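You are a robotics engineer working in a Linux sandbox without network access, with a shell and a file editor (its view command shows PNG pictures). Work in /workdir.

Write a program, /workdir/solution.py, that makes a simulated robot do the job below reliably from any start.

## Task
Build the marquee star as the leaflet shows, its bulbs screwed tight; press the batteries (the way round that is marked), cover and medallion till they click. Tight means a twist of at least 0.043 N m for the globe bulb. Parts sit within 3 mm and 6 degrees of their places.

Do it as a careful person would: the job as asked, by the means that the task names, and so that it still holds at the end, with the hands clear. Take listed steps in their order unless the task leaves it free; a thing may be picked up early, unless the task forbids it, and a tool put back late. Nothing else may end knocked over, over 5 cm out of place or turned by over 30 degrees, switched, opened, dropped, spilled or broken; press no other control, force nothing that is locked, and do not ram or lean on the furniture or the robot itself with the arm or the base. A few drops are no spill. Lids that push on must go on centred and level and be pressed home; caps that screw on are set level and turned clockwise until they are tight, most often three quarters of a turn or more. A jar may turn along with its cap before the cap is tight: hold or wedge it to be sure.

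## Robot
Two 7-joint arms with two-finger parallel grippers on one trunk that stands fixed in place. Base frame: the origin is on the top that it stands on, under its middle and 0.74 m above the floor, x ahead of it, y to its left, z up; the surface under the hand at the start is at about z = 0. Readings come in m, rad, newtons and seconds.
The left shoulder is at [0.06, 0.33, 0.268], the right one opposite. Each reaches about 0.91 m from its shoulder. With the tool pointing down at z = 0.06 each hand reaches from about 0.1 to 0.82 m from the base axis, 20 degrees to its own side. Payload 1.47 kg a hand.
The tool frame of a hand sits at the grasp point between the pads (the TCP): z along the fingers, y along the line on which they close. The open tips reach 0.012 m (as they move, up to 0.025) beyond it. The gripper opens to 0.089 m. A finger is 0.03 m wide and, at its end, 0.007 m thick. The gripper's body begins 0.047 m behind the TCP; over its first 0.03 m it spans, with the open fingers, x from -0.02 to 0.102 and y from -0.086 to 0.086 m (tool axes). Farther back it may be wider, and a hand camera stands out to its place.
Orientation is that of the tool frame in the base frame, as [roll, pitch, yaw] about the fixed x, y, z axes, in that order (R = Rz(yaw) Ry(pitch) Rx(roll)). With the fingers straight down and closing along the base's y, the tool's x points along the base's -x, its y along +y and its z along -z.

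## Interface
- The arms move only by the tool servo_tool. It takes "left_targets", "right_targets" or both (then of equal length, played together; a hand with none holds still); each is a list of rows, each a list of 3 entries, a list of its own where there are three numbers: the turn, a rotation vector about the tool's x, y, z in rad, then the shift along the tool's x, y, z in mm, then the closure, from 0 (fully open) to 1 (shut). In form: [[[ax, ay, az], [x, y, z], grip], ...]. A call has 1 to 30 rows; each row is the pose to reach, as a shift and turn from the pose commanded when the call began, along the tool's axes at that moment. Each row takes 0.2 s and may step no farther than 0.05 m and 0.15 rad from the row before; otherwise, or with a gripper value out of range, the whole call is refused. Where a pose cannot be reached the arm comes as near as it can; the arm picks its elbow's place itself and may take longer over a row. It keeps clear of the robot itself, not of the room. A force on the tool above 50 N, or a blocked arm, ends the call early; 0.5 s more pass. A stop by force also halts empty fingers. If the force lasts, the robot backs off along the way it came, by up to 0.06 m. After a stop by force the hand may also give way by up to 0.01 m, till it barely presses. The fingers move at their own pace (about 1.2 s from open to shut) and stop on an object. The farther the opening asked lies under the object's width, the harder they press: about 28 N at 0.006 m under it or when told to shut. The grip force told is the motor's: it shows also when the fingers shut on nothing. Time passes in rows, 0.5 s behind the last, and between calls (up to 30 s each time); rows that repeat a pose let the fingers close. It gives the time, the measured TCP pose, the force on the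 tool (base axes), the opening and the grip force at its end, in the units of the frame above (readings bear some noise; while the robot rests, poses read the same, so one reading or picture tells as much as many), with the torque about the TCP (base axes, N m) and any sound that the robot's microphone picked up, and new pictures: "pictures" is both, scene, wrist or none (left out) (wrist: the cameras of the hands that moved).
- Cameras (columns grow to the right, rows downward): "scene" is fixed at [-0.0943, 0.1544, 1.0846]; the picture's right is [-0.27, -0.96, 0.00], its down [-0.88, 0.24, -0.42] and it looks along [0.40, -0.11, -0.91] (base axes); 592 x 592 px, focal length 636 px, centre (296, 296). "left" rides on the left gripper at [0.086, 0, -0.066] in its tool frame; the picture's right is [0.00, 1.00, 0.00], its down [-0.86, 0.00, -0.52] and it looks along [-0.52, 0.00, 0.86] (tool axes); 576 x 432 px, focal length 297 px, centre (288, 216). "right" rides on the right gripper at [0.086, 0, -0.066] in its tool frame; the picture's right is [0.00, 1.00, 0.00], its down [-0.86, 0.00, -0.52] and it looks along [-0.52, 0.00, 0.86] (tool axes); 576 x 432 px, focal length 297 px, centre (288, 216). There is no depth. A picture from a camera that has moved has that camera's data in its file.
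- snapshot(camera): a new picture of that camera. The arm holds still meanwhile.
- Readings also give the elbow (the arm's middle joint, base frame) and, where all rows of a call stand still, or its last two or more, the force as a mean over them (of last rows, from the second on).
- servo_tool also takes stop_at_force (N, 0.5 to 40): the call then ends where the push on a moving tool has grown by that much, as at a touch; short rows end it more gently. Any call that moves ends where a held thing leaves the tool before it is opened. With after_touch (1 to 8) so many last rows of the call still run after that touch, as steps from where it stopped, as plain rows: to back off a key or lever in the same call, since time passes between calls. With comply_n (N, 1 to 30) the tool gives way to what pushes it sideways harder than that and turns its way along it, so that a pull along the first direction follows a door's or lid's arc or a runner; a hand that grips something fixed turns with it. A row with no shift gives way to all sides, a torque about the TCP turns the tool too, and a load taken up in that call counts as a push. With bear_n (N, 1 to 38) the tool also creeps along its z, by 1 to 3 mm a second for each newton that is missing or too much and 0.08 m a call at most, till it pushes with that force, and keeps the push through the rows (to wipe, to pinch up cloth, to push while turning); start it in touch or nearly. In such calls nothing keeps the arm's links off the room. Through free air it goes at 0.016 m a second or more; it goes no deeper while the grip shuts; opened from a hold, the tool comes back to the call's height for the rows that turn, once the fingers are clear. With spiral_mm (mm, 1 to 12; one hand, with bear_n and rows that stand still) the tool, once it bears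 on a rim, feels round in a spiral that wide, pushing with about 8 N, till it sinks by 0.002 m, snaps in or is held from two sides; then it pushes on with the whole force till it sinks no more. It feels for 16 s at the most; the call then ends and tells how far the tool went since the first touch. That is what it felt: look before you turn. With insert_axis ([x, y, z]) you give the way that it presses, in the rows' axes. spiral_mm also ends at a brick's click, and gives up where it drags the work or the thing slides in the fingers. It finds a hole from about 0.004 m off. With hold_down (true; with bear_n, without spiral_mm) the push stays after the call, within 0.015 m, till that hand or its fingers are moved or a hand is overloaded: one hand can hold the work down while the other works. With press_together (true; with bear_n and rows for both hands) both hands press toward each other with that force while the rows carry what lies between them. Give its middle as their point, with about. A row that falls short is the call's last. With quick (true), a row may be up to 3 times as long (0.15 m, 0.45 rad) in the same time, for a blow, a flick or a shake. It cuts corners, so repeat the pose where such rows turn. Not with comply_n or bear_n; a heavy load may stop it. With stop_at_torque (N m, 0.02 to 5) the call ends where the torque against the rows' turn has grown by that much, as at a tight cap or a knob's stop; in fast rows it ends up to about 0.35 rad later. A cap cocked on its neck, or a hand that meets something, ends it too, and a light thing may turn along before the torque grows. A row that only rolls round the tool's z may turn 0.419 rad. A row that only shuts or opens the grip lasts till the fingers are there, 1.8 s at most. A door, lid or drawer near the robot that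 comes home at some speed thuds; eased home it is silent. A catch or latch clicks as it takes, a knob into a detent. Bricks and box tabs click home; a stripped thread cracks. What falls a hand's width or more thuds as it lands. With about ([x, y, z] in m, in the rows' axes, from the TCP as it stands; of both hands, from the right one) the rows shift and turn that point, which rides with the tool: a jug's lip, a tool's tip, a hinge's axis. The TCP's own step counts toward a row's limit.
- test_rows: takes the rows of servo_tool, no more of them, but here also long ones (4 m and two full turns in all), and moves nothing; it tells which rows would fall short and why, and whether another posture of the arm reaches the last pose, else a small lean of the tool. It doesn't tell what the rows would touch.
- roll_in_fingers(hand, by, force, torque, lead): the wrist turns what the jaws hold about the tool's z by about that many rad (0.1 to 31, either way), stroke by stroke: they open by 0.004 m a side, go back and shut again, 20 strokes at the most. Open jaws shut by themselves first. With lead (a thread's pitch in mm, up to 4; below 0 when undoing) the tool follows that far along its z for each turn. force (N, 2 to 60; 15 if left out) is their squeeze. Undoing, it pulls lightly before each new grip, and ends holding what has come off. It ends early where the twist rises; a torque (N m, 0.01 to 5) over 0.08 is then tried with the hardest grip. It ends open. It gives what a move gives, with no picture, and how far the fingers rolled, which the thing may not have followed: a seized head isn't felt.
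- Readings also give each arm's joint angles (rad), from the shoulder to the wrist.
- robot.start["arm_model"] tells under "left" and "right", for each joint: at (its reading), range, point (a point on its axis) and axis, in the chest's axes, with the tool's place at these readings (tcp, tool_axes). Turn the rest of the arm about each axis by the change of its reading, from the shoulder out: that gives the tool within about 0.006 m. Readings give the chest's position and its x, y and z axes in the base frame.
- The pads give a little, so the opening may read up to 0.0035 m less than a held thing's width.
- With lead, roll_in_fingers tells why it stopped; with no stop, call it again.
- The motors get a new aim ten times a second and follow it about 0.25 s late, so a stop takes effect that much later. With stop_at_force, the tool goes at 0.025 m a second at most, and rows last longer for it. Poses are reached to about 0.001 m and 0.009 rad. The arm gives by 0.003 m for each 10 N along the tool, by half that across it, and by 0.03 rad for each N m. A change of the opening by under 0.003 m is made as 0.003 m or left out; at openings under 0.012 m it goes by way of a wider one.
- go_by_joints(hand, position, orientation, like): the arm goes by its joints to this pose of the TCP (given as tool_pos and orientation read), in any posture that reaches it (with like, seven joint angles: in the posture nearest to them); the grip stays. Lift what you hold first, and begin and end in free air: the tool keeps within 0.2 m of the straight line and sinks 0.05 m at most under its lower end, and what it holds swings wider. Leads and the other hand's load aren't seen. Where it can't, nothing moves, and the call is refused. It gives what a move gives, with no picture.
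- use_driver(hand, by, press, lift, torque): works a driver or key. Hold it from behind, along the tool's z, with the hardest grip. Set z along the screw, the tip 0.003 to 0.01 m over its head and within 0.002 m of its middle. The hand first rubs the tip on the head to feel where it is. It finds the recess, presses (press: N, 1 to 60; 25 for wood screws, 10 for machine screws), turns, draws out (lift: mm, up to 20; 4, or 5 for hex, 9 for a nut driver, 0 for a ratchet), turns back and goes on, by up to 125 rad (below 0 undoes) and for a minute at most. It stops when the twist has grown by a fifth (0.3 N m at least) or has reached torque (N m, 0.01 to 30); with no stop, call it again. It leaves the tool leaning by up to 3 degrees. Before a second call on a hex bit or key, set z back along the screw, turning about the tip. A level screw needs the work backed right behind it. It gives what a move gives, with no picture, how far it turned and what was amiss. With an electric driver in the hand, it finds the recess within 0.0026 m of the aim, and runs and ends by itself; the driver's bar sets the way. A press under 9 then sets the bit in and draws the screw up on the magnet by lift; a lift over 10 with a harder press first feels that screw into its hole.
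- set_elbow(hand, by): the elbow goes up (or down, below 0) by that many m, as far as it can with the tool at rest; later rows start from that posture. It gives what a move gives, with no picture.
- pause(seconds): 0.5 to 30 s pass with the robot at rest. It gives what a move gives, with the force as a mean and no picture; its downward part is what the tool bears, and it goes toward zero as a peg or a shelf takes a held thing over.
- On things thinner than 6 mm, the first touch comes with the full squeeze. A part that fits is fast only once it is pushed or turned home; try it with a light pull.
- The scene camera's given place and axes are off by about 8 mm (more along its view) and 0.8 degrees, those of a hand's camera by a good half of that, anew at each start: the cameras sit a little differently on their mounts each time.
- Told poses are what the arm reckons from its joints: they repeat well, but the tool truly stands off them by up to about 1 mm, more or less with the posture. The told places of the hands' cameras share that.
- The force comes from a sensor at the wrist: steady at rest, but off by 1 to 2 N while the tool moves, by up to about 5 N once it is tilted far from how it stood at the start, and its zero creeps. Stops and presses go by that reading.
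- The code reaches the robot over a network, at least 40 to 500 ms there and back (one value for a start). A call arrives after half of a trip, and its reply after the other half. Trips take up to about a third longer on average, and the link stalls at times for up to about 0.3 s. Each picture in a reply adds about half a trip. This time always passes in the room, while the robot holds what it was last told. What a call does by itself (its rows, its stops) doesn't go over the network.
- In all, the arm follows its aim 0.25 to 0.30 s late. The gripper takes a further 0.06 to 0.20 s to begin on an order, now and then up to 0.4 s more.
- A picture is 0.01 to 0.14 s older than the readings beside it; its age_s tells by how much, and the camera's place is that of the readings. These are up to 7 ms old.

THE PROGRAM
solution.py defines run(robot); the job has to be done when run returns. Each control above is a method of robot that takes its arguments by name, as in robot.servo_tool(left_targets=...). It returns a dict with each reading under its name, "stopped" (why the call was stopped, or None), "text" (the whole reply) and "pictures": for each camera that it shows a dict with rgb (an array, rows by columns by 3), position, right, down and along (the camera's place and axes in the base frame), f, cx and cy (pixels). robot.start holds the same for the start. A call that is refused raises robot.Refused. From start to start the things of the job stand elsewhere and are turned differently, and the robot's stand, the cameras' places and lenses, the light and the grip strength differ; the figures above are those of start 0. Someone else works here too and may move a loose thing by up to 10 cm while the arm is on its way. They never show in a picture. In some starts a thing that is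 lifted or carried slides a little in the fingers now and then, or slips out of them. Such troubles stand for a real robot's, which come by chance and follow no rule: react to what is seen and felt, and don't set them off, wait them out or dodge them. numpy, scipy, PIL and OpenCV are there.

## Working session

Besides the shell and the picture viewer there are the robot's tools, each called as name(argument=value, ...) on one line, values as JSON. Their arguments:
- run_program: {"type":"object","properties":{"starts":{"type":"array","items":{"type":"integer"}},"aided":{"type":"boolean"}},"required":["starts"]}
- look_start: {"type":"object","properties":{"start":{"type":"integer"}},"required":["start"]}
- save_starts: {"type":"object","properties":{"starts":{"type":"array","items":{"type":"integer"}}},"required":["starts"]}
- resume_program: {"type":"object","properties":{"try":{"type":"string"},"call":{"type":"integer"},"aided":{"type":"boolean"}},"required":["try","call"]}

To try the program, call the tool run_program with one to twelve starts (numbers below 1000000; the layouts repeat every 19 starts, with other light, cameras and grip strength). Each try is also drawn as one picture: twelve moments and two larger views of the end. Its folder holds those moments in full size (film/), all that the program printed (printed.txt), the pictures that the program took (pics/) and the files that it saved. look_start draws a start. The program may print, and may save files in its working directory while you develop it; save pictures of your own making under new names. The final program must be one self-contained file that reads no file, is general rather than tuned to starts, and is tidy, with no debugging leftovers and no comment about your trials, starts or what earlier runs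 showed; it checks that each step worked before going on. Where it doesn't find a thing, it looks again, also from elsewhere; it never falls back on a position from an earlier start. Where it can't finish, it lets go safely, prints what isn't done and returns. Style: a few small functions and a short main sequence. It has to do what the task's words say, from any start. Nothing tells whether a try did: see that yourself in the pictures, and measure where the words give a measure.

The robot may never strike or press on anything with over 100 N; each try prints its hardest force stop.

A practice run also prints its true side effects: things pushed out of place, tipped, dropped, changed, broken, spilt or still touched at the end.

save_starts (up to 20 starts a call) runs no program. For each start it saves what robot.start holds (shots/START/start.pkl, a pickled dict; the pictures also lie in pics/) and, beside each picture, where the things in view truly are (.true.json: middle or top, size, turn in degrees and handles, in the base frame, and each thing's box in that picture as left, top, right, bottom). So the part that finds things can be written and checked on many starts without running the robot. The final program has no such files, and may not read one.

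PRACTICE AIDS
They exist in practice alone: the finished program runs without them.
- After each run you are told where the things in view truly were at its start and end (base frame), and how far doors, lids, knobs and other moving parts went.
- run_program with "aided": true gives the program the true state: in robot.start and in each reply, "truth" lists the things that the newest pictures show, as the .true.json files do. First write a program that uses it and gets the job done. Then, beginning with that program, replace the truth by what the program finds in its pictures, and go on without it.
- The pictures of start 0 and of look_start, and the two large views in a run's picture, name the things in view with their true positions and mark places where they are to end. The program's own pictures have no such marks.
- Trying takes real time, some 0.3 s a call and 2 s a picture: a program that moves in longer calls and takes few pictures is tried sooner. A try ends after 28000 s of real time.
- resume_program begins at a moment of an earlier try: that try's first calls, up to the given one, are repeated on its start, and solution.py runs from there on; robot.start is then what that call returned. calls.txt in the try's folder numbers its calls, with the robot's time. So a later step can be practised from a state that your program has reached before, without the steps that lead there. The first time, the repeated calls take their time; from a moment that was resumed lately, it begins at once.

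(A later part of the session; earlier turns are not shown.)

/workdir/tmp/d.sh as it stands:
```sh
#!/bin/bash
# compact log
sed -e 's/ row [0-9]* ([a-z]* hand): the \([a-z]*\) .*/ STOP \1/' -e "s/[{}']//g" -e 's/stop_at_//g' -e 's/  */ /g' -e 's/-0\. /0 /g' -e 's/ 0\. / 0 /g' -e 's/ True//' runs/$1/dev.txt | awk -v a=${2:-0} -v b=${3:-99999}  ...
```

run_program(starts=[0,1,3,4,5,6,7,11,12,13,14,15], aided=true)

```text
start 0: the program ran to its end; ended at 1272 s after 755 calls; force stops 0; side effects: none; picture: runs/015_start0/film.png
truly, at the start (base frame, m): star shell middle [0.345, 0.17, 0.021], turned -90.0 degrees; star face middle [0.335, 0.465, 0.01], turned -175.0 degrees; battery middle [0.171, -0.027, 0.011], turned -110.0 degrees; battery middle [0.215, -0.043, 0.011], turned 70.0 degrees; battery cover middle [0.249, -0.186, 0.008], turned 22.0 degrees; globe bulb middle [0.477, -0.29, 0.016], turned -126.0 degrees; globe bulb middle [0.108, -0.165, 0.016], turned -127.0 degrees; globe bulb middle [0.29, -0.367, 0.016], turned -95.0 degrees; globe bulb middle [0.381, 0.025, 0.022], turned 111.0 degrees; globe bulb middle [0.175, -0.326, 0.016], turned -114.0 degrees; medallion middle [0.597, -0.133, 0.013], turned 59.0 degrees; leaflet middle [0.632, 0.203, 0.133], turned -83.0 degrees; bulb holder middle [0.382, -0.105, 0.01], turned -90.0 degrees; battery rest middle [0.193, -0.035, 0.004], turned -110.0 degrees
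truly, at the end (base frame, m): star shell middle [0.346, 0.172, 0.021], turned -94.0 degrees; star face middle [0.323, 0.167, 0.038], turned 121.0 degrees; globe bulb middle [0.35, 0.103, 0.051], turned 33.0 degrees; globe bulb middle [0.272, 0.135, 0.051], turned 93.0 degrees; globe bulb middle [0.278, 0.22, 0.051], turned -55.0 degrees; globe bulb middle [0.382, 0.026, 0.022], turned 111.0 degrees; globe bulb middle [0.405, 0.168, 0.051], turned -104.0 degrees; medallion middle [0.597, -0.133, 0.013], turned 59.0 degrees; bulb holder middle [0.382, -0.105, 0.01], turned -90.0 degrees; leaflet middle [0.632, 0.203, 0.133], turned -83.0 degrees; battery rest middle [0.193, -0.035, 0.004], turned -110.0 degrees
Setback: no hand can take the bulb
Setback: no hand can take the bulb
Setback: no hand can take the bulb
Not done: bulb, medallion

start 1: the program ran to its end; ended at 1553 s after 941 calls; force stops 0; side effects: none; picture: runs/015_start1/film.png
truly, at the start (base frame, m): star shell middle [0.296, -0.151, 0.021], turned -91.0 degrees; star face middle [0.213, 0.129, 0.01], turned -97.0 degrees; battery middle [0.218, -0.355, 0.011], turned -88.0 degrees; battery middle [0.264, -0.353, 0.011], turned 92.0 degrees; battery cover middle [0.207, -0.472, 0.008], turned -132.0 degrees; globe bulb middle [0.498, -0.33, 0.016], turned -107.0 degrees; globe bulb middle [0.214, -0.641, 0.016], turned -72.0 degrees; globe bulb middle [0.522, -0.465, 0.016], turned 122.0 degrees; globe bulb middle [0.412, -0.372, 0.036], turned -90.0 degrees; globe bulb middle [0.517, -0.41, 0.016], turned -157.0 degrees; medallion middle [0.324, -0.552, 0.013], turned 28.0 degrees; leaflet middle [0.555, -0.021, 0.133], turned -87.0 degrees; bulb holder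 middle [0.382, -0.405, 0.01], turned -90.0 degrees; battery rest middle [0.241, -0.354, 0.004], turned -88.0 degrees; zero-shaped numeral middle [0.25, -1.057, 0.008], turned -85.0 degrees
truly, at the end (base frame, m): star shell middle [0.298, -0.15, 0.021], turned -95.0 degrees; star face middle [0.287, -0.16, 0.038], turned -167.0 degrees; globe bulb middle [0.357, -0.156, 0.051], turned -145.0 degrees; globe bulb middle [0.314, -0.083, 0.051], turned 175.0 degrees; globe bulb middle [0.39, 0.029, 0.03], turned -174.0 degrees; medallion middle [0.324, -0.552, 0.013], turned 28.0 degrees; leaflet middle [0.555, -0.021, 0.133], turned -87.0 degrees; battery rest middle [0.241, -0.354, 0.004], turned -88.0 degrees; bulb holder middle [0.382, -0.405, 0.01], turned -90.0 degrees
Setback: no hand can take the bulb
Setback: no hand can take the bulb to its place
Setback: can't get a grip on the bulb
Not done: bulb, medallion

start 3: the program ran to its end; ended at 1269 s after 850 calls; force stops 0; side effects: none; picture: runs/015_start3/film.png
truly, at the start (base frame, m): star shell middle [0.521, 0.087, 0.021], turned -77.0 degrees; star face middle [0.826, -0.015, 0.01], turned 0.0 degrees; battery middle [0.271, 0.076, 0.011], turned 177.0 degrees; battery middle [0.268, 0.03, 0.011], turned -3.0 degrees; battery cover middle [0.148, 0.173, 0.008], turned -80.0 degrees; globe bulb middle [0.031, 0.118, 0.016], turned -120.0 degrees; globe bulb middle [0.324, 0.187, 0.016], turned -87.0 degrees; globe bulb middle [0.192, 0.001, 0.022], turned 94.0 degrees; globe bulb middle [0.441, -0.111, 0.016], turned 178.0 degrees; globe bulb middle [0.279, -0.214, 0.016], turned -74.0 degrees; medallion middle [0.188, -0.239, 0.013], turned 67.0 degrees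; leaflet middle [0.581, -0.303, 0.133], turned -176.0 degrees; battery rest middle [0.27, 0.053, 0.004], turned 177.0 degrees; bulb holder middle [0.182, -0.074, 0.01], turned 176.0 degrees
truly, at the end (base frame, m): star shell middle [0.523, 0.088, 0.021], turned -81.0 degrees; star face middle [0.512, 0.098, 0.038], turned -9.0 degrees; globe bulb middle [0.581, 0.098, 0.051], turned -4.0 degrees; globe bulb middle [0.521, 0.157, 0.051], turned -150.0 degrees; globe bulb middle [0.543, 0.022, 0.051], turned -46.0 degrees; globe bulb middle [0.46, 0.035, 0.051], turned 74.0 degrees; globe bulb middle [0.446, 0.118, 0.051], turned 177.0 degrees; medallion middle [0.511, 0.086, 0.044], turned 134.0 degrees; battery rest middle [0.27, 0.052, 0.004], turned 177.0 degrees; leaflet middle [0.581, -0.303, 0.133], turned -176.0 degrees; bulb holder middle [0.181, -0.075, 0.01], turned 175.0 degrees
Not done: nothing

start 4: the program ran to its end; ended at 1454 s after 791 calls; force stops 0; side effects: none; picture: runs/015_start4/film.png
truly, at the start (base frame, m): star shell middle [0.197, 0.135, 0.021], turned 177.0 degrees; star face middle [0.314, 0.448, 0.01], turned -72.0 degrees; battery middle [0.146, -0.045, 0.011], turned -100.0 degrees; battery middle [0.191, -0.053, 0.011], turned 80.0 degrees; battery cover middle [0.144, -0.162, 0.008], turned -57.0 degrees; globe bulb middle [0.375, 0.048, 0.016], turned 115.0 degrees; globe bulb middle [0.495, -0.269, 0.016], turned -87.0 degrees; globe bulb middle [0.167, -0.283, 0.016], turned 150.0 degrees; globe bulb middle [0.245, -0.076, 0.016], turned 140.0 degrees; globe bulb middle [0.406, -0.338, 0.016], turned 146.0 degrees; medallion middle [0.019, -0.184, 0.013], turned 90.0 degrees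; leaflet middle [0.589, 0.049, 0.133], turned -94.0 degrees; bulb holder middle [0.332, -0.155, 0.01], turned -90.0 degrees; battery rest middle [0.168, -0.049, 0.004], turned -100.0 degrees
truly, at the end (base frame, m): star shell middle [0.2, 0.138, 0.021], turned 172.0 degrees; star face middle [0.212, 0.146, 0.038], turned -117.0 degrees; globe bulb middle [0.252, 0.202, 0.051], turned 93.0 degrees; globe bulb middle [0.245, -0.076, 0.016], turned 140.0 degrees; globe bulb middle [0.191, 0.08, 0.051], turned 135.0 degrees; battery rest middle [0.167, -0.045, 0.004], turned -106.0 degrees; bulb holder middle [0.332, -0.155, 0.01], turned -90.0 degrees; leaflet middle [0.589, 0.049, 0.133], turned -94.0 degrees
Setback: no hand can take the bulb
Setback: no hand can take the bulb
Setback: no hand can take the bulb
Not done: bulb, medallion

start 5: the program ran to its end; ended at 1286 s after 863 calls; force stops 0; side effects: none; picture: runs/015_start5/film.png
truly, at the start (base frame, m): star shell middle [0.307, 0.229, 0.021], turned -105.0 degrees; star face middle [0.26, 0.598, 0.01], turned -114.0 degrees; battery middle [0.176, -0.024, 0.011], turned -57.0 degrees; battery middle [0.214, 0.002, 0.011], turned 123.0 degrees; battery cover middle [0.057, 0.195, 0.008], turned -103.0 degrees; globe bulb middle [0.337, -0.308, 0.016], turned 17.0 degrees; globe bulb middle [0.431, -0.124, 0.016], turned -134.0 degrees; globe bulb middle [0.456, -0.205, 0.016], turned 63.0 degrees; globe bulb middle [0.192, -0.236, 0.016], turned -85.0 degrees; globe bulb middle [0.108, -0.124, 0.016], turned -158.0 degrees; medallion middle [0.087, -0.009, 0.013], turned -12.0 degrees; leaflet middle [0.582, 0.245, 0.133], turned -87.0 degrees; bulb holder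 middle [0.332, -0.055, 0.01], turned -90.0 degrees; battery rest middle [0.195, -0.011, 0.004], turned -57.0 degrees
truly, at the end (base frame, m): star shell middle [0.31, 0.232, 0.021], turned -110.0 degrees; star face middle [0.309, 0.232, 0.038], turned -110.0 degrees; globe bulb middle [0.258, 0.296, 0.051], turned 118.0 degrees; globe bulb middle [0.342, 0.293, 0.051], turned -13.0 degrees; globe bulb middle [0.295, 0.164, 0.051], turned -110.0 degrees; globe bulb middle [0.228, 0.217, 0.051], turned -111.0 degrees; globe bulb middle [0.365, 0.211, 0.051], turned -36.0 degrees; medallion middle [0.298, 0.236, 0.044], turned -66.0 degrees; leaflet middle [0.582, 0.245, 0.133], turned -87.0 degrees; battery rest middle [0.195, -0.011, 0.004], turned -57.0 degrees; bulb holder middle [0.332, -0.054, 0.01], turned -90.0 degrees
Not done: nothing

start 6: the program ran to its end; ended at 1361 s after 892 calls; force stops 0; side effects: none; picture: runs/015_start6/film.png
truly, at the start (base frame, m): star shell middle [0.348, 0.161, 0.021], turned -90.0 degrees; star face middle [0.291, 0.487, 0.01], turned -176.0 degrees; battery middle [0.163, -0.042, 0.011], turned -95.0 degrees; battery middle [0.209, -0.046, 0.011], turned 85.0 degrees; battery cover middle [0.155, 0.156, 0.008], turned -123.0 degrees; globe bulb middle [0.352, -0.273, 0.017], turned -172.0 degrees; globe bulb middle [0.145, 0.046, 0.016], turned -64.0 degrees; globe bulb middle [0.491, -0.168, 0.016], turned -179.0 degrees; globe bulb middle [0.497, 0.022, 0.017], turned -99.0 degrees; globe bulb middle [0.139, -0.154, 0.016], turned 176.0 degrees; medallion middle [0.531, -0.099, 0.013], turned -16.0 degrees; bulb holder middle [0.382, -0.105, 0.01], turned -90.0 degrees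; leaflet middle [0.636, 0.267, 0.133], turned -92.0 degrees; battery rest middle [0.186, -0.044, 0.004], turned -95.0 degrees
truly, at the end (base frame, m): star shell middle [0.352, 0.159, 0.021], turned -97.0 degrees; star face middle [0.342, 0.149, 0.038], turned -169.0 degrees; globe bulb middle [0.287, 0.21, 0.051], turned 116.0 degrees; globe bulb middle [0.37, 0.226, 0.051], turned 18.0 degrees; globe bulb middle [0.277, 0.126, 0.051], turned -149.0 degrees; globe bulb middle [0.411, 0.151, 0.051], turned 62.0 degrees; globe bulb middle [0.353, 0.09, 0.051], turned 65.0 degrees; medallion middle [0.34, 0.161, 0.044], turned 13.0 degrees; battery rest middle [0.187, -0.044, 0.004], turned -95.0 degrees; bulb holder middle [0.382, -0.105, 0.01], turned -90.0 degrees; leaflet middle [0.636, 0.267, 0.133], turned -92.0 degrees
Not done: nothing

start 7: the program ran to its end; ended at 1332 s after 871 calls; force stops 0; side effects: none; picture: runs/015_start7/film.png
truly, at the start (base frame, m): star shell middle [0.357, 0.241, 0.021], turned -87.0 degrees; star face middle [0.236, 0.533, 0.01], turned 1.0 degrees; battery middle [0.242, 0.055, 0.011], turned -95.0 degrees; battery middle [0.288, 0.051, 0.011], turned 85.0 degrees; battery cover middle [0.098, 0.056, 0.008], turned -24.0 degrees; globe bulb middle [0.137, 0.185, 0.016], turned -90.0 degrees; globe bulb middle [0.242, -0.072, 0.016], turned -10.0 degrees; globe bulb middle [0.294, -0.228, 0.016], turned -54.0 degrees; globe bulb middle [0.537, -0.046, 0.016], turned -11.0 degrees; globe bulb middle [0.098, -0.074, 0.016], turned 73.0 degrees; medallion middle [0.382, -0.272, 0.013], turned -123.0 degrees; leaflet middle [0.63, 0.23, 0.133], turned -85.0 degrees; bulb holder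 middle [0.382, -0.055, 0.01], turned -90.0 degrees; battery rest middle [0.265, 0.053, 0.004], turned -95.0 degrees
truly, at the end (base frame, m): star shell middle [0.358, 0.241, 0.021], turned -95.0 degrees; star face middle [0.348, 0.23, 0.038], turned -167.0 degrees; globe bulb middle [0.291, 0.289, 0.051], turned -169.0 degrees; globe bulb middle [0.417, 0.235, 0.051], turned -59.0 degrees; globe bulb middle [0.361, 0.172, 0.051], turned -86.0 degrees; globe bulb middle [0.283, 0.205, 0.051], turned -74.0 degrees; globe bulb middle [0.374, 0.308, 0.051], turned -144.0 degrees; medallion middle [0.345, 0.242, 0.044], turned -165.0 degrees; battery rest middle [0.266, 0.053, 0.004], turned -95.0 degrees; leaflet middle [0.63, 0.23, 0.133], turned -85.0 degrees; bulb holder middle [0.382, -0.055, 0.01], turned -90.0 degrees
Not done: nothing

start 11: the program ran to its end; ended at 2699 s after 1802 calls; force stops 0; side effects: none; picture: runs/015_start11/film.png
truly, at the start (base frame, m): star shell middle [0.314, 0.229, 0.021], turned -86.0 degrees; star face middle [0.216, 0.535, 0.01], turned 96.0 degrees; battery middle [0.116, 0.022, 0.011], turned -108.0 degrees; battery middle [0.16, 0.008, 0.011], turned 72.0 degrees; battery cover middle [0.052, -0.123, 0.008], turned 60.0 degrees; globe bulb middle [0.119, 0.111, 0.016], turned 1.0 degrees; globe bulb middle [0.44, 0.012, 0.016], turned -87.0 degrees; globe bulb middle [0.225, -0.125, 0.016], turned -85.0 degrees; globe bulb middle [0.33, -0.257, 0.016], turned 178.0 degrees; globe bulb middle [0.144, -0.209, 0.016], turned 26.0 degrees; medallion middle [0.23, -0.175, 0.013], turned -1.0 degrees; leaflet middle [0.591, 0.252, 0.133], turned -93.0 degrees; bulb holder middle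 [0.332, -0.055, 0.01], turned -90.0 degrees; battery rest middle [0.138, 0.015, 0.004], turned -108.0 degrees
truly, at the end (base frame, m): star shell middle [0.352, -0.003, 0.04], turned 77.0 degrees; star face middle [0.358, -0.016, 0.057], turned 149.0 degrees; globe bulb middle [0.359, 0.066, 0.07], turned -124.0 degrees; globe bulb middle [0.327, -0.068, 0.07], turned -34.0 degrees; globe bulb middle [0.295, 0.01, 0.07], turned -43.0 degrees; globe bulb middle [0.431, 0.021, 0.07], turned 64.0 degrees; globe bulb middle [0.412, -0.061, 0.076], turned -150.0 degrees; medallion middle [0.23, -0.175, 0.013], turned -1.0 degrees; bulb holder middle [0.332, -0.055, 0.01], turned -90.0 degrees; battery rest middle [0.138, 0.015, 0.004], turned -108.0 degrees; leaflet middle [0.598, 0.254, 0.133], turned -91.0 degrees
Setback: the right arm can't get there
Setback: can't get a grip on the bulb
Setback: the right hand did not get there: stopped in row 1 (right hand): the arm was blocked (arm near the robot's body); the commanded pose is now the measured one
Setback: the holder is not where it was
Not done: bulb, medallion

start 12: the program ran to its end; ended at 417 s after 211 calls; force stops 0; side effects: none; picture: runs/015_start12/film.png
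truly, at the start (base frame, m): star shell middle [0.345, 0.151, 0.021], turned -88.0 degrees; star face middle [0.298, 0.502, 0.01], turned 84.0 degrees; battery middle [0.098, 0.036, 0.011], turned -74.0 degrees; battery middle [0.142, 0.048, 0.011], turned 106.0 degrees; battery cover middle [0.457, -0.294, 0.008], turned -81.0 degrees; globe bulb middle [0.115, 0.204, 0.016], turned -157.0 degrees; globe bulb middle [0.225, -0.328, 0.016], turned 147.0 degrees; globe bulb middle [0.225, -0.224, 0.016], turned -20.0 degrees; globe bulb middle [0.234, -0.16, 0.016], turned -110.0 degrees; globe bulb middle [0.132, -0.137, 0.016], turned -95.0 degrees; medallion middle [0.101, -0.204, 0.013], turned 5.0 degrees; leaflet middle [0.598, 0.142, 0.133], turned -92.0 degrees; bulb holder middle [0.382, -0.105, 0.01], turned -90.0 degrees; battery rest middle [0.12, 0.042, 0.004], turned -74.0 degrees
truly, at the end (base frame, m): star shell middle [0.345, 0.15, 0.021], turned -88.0 degrees; star face middle [0.298, 0.502, 0.01], turned 84.0 degrees; battery middle [0.098, 0.036, 0.011], turned -74.0 degrees; battery middle [0.317, 0.149, 0.013], turned -88.0 degrees; battery cover middle [0.457, -0.294, 0.008], turned -81.0 degrees; globe bulb middle [0.115, 0.204, 0.016], turned -157.0 degrees; globe bulb middle [0.225, -0.328, 0.016], turned 147.0 degrees; globe bulb middle [0.225, -0.224, 0.016], turned -20.0 degrees; globe bulb middle [0.234, -0.16, 0.016], turned -110.0 degrees; globe bulb middle [0.132, -0.137, 0.016], turned -95.0 degrees; medallion middle [0.101, -0.204, 0.013], turned 5.0 degrees; battery rest middle [0.12, 0.042, 0.004], turned -74.0 degrees; bulb holder middle [0.382, -0.105, 0.01], turned -90.0 degrees
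Setback: no hand can take the battery
Setback: no hand can take the battery
Setback: no hand can take the battery
Not done: battery, cover, face, bulb, bulb, bulb, bulb, bulb, medallion

start 13: the program ran to its end; ended at 1880 s after 1039 calls; force stops 0; side effects: none; picture: runs/015_start13/film.png
truly, at the start (base frame, m): star shell middle [0.288, 0.239, 0.021], turned -87.0 degrees; star face middle [0.118, 0.561, 0.01], turned -124.0 degrees; battery middle [0.169, 0.041, 0.011], turned -111.0 degrees; battery cover middle [0.512, -0.098, 0.008], turned 62.0 degrees; globe bulb middle [0.267, -0.183, 0.016], turned 63.0 degrees; globe bulb middle [0.082, 0.204, 0.016], turned 22.0 degrees; globe bulb middle [0.464, -0.234, 0.016], turned -126.0 degrees; globe bulb middle [0.2, -0.243, 0.016], turned 58.0 degrees; medallion middle [0.16, -0.064, 0.013], turned -124.0 degrees; leaflet middle [0.565, 0.247, 0.133], turned -79.0 degrees; bulb holder middle [0.332, -0.055, 0.01], turned -90.0 degrees; battery rest middle [0.19, 0.033, 0.004], turned -111.0 degrees
truly, at the end (base frame, m): star shell middle [0.335, -0.018, 0.04], turned 47.0 degrees; star face middle [0.357, -0.028, 0.057], turned -97.0 degrees; globe bulb middle [0.416, -0.035, 0.07], turned -112.0 degrees; globe bulb middle [0.292, 0.023, 0.07], turned -108.0 degrees; globe bulb middle [0.375, 0.039, 0.07], turned -1.0 degrees; globe bulb middle [0.282, -0.061, 0.071], turned 55.0 degrees; globe bulb middle [0.36, -0.239, 0.03], turned 68.0 degrees; medallion middle [0.16, -0.064, 0.013], turned -124.0 degrees
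Setback: can't get a grip on the bulb
Setback: the holder is not where it was
Setback: the bulb has left the fingers
Not done: bulb, medallion

start 14: the program ran to its end; ended at 2027 s after 1238 calls; force stops 0; side effects: none; picture: runs/015_start14/film.png
truly, at the start (base frame, m): star shell middle [0.357, 0.206, 0.021], turned -88.0 degrees; star face middle [0.393, 0.531, 0.01], turned 5.0 degrees; battery middle [0.231, -0.005, 0.011], turned -100.0 degrees; battery middle [0.276, -0.013, 0.011], turned 80.0 degrees; battery cover middle [0.06, 0.111, 0.008], turned 173.0 degrees; globe bulb middle [0.529, -0.147, 0.016], turned -28.0 degrees; globe bulb middle [0.055, -0.089, 0.016], turned -11.0 degrees; globe bulb middle [0.166, 0.136, 0.016], turned 173.0 degrees; globe bulb middle [0.444, 0.002, 0.022], turned -22.0 degrees; globe bulb middle [0.327, -0.26, 0.016], turned 134.0 degrees; medallion middle [0.228, -0.27, 0.013], turned 44.0 degrees; bulb holder middle [0.375, -0.086, 0.01], turned -88.0 degrees; leaflet middle [0.643, 0.161, 0.133], turned -86.0 degrees; battery rest middle [0.253, -0.009, 0.004], turned -100.0 degrees
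truly, at the end (base frame, m): star shell middle [0.359, 0.208, 0.021], turned -94.0 degrees; star face middle [0.358, 0.209, 0.038], turned -94.0 degrees; globe bulb middle [0.364, 0.139, 0.051], turned -131.0 degrees; globe bulb middle [0.18, -0.111, 0.017], turned 118.0 degrees; globe bulb middle [0.291, 0.255, 0.051], turned -91.0 degrees; battery rest middle [0.254, -0.009, 0.004], turned -100.0 degrees; bulb holder middle [0.375, -0.086, 0.01], turned -88.0 degrees
Setback: can't get a grip on the bulb
Setback: can't get a grip on the bulb
Setback: can't get a grip on the bulb
Not done: bulb, medallion

start 15: the program ran to its end; ended at 2240 s after 1183 calls; force stops 0; side effects: none; picture: runs/015_start15/film.png
truly, at the start (base frame, m): star shell middle [0.295, 0.22, 0.021], turned -90.0 degrees; star face middle [0.269, 0.524, 0.01], turned -151.0 degrees; battery middle [0.163, 0.033, 0.011], turned -107.0 degrees; battery middle [0.207, 0.019, 0.011], turned 73.0 degrees; battery cover middle [0.092, 0.199, 0.008], turned 30.0 degrees; globe bulb middle [0.273, -0.274, 0.016], turned -86.0 degrees; globe bulb middle [0.252, -0.091, 0.022], turned 175.0 degrees; globe bulb middle [0.243, 0.051, 0.017], turned 169.0 degrees; globe bulb middle [0.414, 0.005, 0.016], turned -124.0 degrees; globe bulb middle [0.418, -0.123, 0.022], turned -4.0 degrees; medallion middle [0.169, -0.227, 0.013], turned -92.0 degrees; bulb holder middle [0.326, -0.05, 0.01], turned -80.0 degrees; leaflet middle [0.576, 0.304, 0.133], turned -83.0 degrees; battery rest middle [0.185, 0.026, 0.004], turned -107.0 degrees
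truly, at the end (base frame, m): star shell middle [0.319, 0.002, 0.04], turned -72.0 degrees; star face middle [0.3, -0.011, 0.057], turned 144.0 degrees; globe bulb middle [0.349, -0.06, 0.07], turned -123.0 degrees; globe bulb middle [0.41, 0.128, 0.022], turned 68.0 degrees; globe bulb middle [0.306, 0.07, 0.07], turned -101.0 degrees; globe bulb middle [0.375, 0.021, 0.071], turned -133.0 degrees; globe bulb middle [0.264, -0.061, 0.07], turned 47.0 degrees; bulb holder middle [0.282, 0.075, 0.01], turned -42.0 degrees; leaflet middle [0.576, 0.304, 0.133], turned -83.0 degrees; battery rest middle [0.131, 0.027, 0.004], turned -88.0 degrees
Setback: the bulb does not go into its place
Setback: the holder is not where it was
Setback: the bulb has left the fingers
Setback: the holder is not where it was
Not done: bulb, medallion
```

```bash
cd /workdir; cat > tmp/s.sh <<'E'
#!/bin/bash
# outline of a run: steps, setbacks
bash /workdir/tmp/d.sh $1 $2 $3 | grep -E "SETBACK|parts|MOUNTED|shift_one|put_away|NO GRIP|NO TRAVEL|CRASH|False sup" | sed -e 's/leaflet[^;]*; //' -e 's/battery rest[^;]*; //' | awk '{k=$3$4$5; if(k==p){c++}else{if(c)print "   x" c+1; c=0; print}; p=k}' | cut -c1-${4:-150}
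E
for s in 11 13 15; do echo "--- $s"; bash tmp/s.sh 015_start$s 250 | grep -v "NO TRAVEL" | head -32; done
```

```text
--- 11
341 512 MOUNTED bulb
366 545 see holder False sup 0.00 [331.7 -54.6 0 0. 0 90.2] moved 0.0 err 0/-1/-180
   x2
371 551 SETBACK in stand_bulb : the right arm cant get there
372 553 == put_away
372 553 SETBACK in stand_bulb : the right arm cant get there
424 620 parts shell 304 227 0; holder 332 -56 0; medallion 230 -175 0; bulb 464 -136 17; bulb 338 -261 20; b
521 800 MOUNTED bulb
   x2
687 1078 == shift_one
   x2
825 1301 MOUNTED bulb
836 1317 == shift_one
   x2
876 1380 NO GRIP w 52.1
   x10
940 1449 SETBACK in shift_one : cant get a grip on the bulb
985 1510 parts shell 303 226 0; holder 332 -56 0; medallion 230 -175 0; bulb 472 -82 20
1687 2510 SETBACK in fit_bulb : the right hand did not get there: stopped in STOP arm
1733 2569 parts shell 303 225 0; holder 332 -56 0; medallion 230 -176 0; bulb 321 296 59
1766 2642 see holder False sup 0.22 [331.9 -56.2 0 0. 0 90. ] moved 0.0 err 1/-1/180
   x5
1779 2659 SETBACK in stand_bulb : the holder is not where it was
1779 2659 == put_away
1783 2669 see holder False sup 0.36 [331.9 -56.2 0 0. 0 90. ] moved 0.0 err 1/-1/180
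   x5
1796 2688 SETBACK in stand_bulb : the holder is not where it was
--- 13
281 496 MOUNTED bulb
   x2
413 725 see holder False sup 0.00 [332.8 -56.8 0 0. 0 89.9] moved 0.0 err 2/-1/180
   x2
527 912 MOUNTED bulb
543 946 == shift_one
   x2
725 1267 MOUNTED bulb
735 1283 == shift_one
   x4
918 1660 SETBACK in shift_one : cant get a grip on the bulb
970 1740 parts shell 279 237 0; holder 331 -56 0; medallion 160 -65 0; bulb 300 307 58
988 1794 see holder False sup 0.05 [331.2 -56.2 0 0. 0 90. ] moved 0.0 err 1/-1/-180
   x5
998 1815 SETBACK in stand_bulb : the holder is not where it was
998 1815 == put_away
999 1824 SETBACK in travel : the right arm was stopped: stopped (right hand): the held thing left the tool; the commanded pose is now the measured one
1003 1834 SETBACK in lower : the bulb has left the fingers
1036 1878 SETBACK in measure_hold : the bulb has left the fingers
--- 15
252 482 see holder False sup 0.00 [326.1 -49.2 0 0. 0 100. ] moved 0.0 err 1/-1/180
   x2
356 674 MOUNTED bulb
388 738 see holder False sup 0.00 [326.4 -49.6 0 0. 0 100.2] moved 0.0 err 1/-1/-180
   x4
475 908 MOUNTED bulb
497 952 == shift_one
   x2
550 1056 see holder False sup 0.00 [325.8 -49.4 0 0. 0 100.2] moved 0.0 err 1/-1/-180
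   x4
651 1244 MOUNTED bulb
665 1269 == shift_one
   x2
730 1403 see holder False sup 0.00 [325.9 -49.8 0 0. 0 100.2] moved 0.0 err 1/-1/-180
   x20
821 1540 SETBACK in stand_bulb : the bulb does not go into its place
822 1542 == put_away
826 1545 see holder False sup 0.00 [324.6 -51. 0 0. 0 101. ] moved 0.0 err 0/-1/180
   x4
892 1652 parts shell 287 218 0; holder 325 -51 0; medallion 170 -225 0; bulb 283 7 47; bulb 356 219 60
962 1812 MOUNTED bulb
989 1860 see holder False sup 0.06 [324.7 -51.1 0 0. 0 100.7] moved 0.0 err 1/-1/180
   x5
1002 1890 SETBACK in stand_bulb : the holder is not where it was
1002 1890 == put_away
1006 1899 see holder False sup 0.16 [324.7 -51.1 0 0. 0 100.7] moved 0.0 err 1/-1/180
   x5
1019 1922 SETBACK in stand_bulb : the holder is not where it was
1021 1929 SETBACK in travel : the left arm was stopped: stopped (left hand): the held thing left the tool; the commanded pose is now the measured one
1025 1933 SETBACK in measure_hold : the bulb has left the fingers
1076 2013 parts shell 307 -2 0; holder 226 72 0; medallion 170 -225 0; bulb 488 -51 19
1079 2043 == shift_one
```

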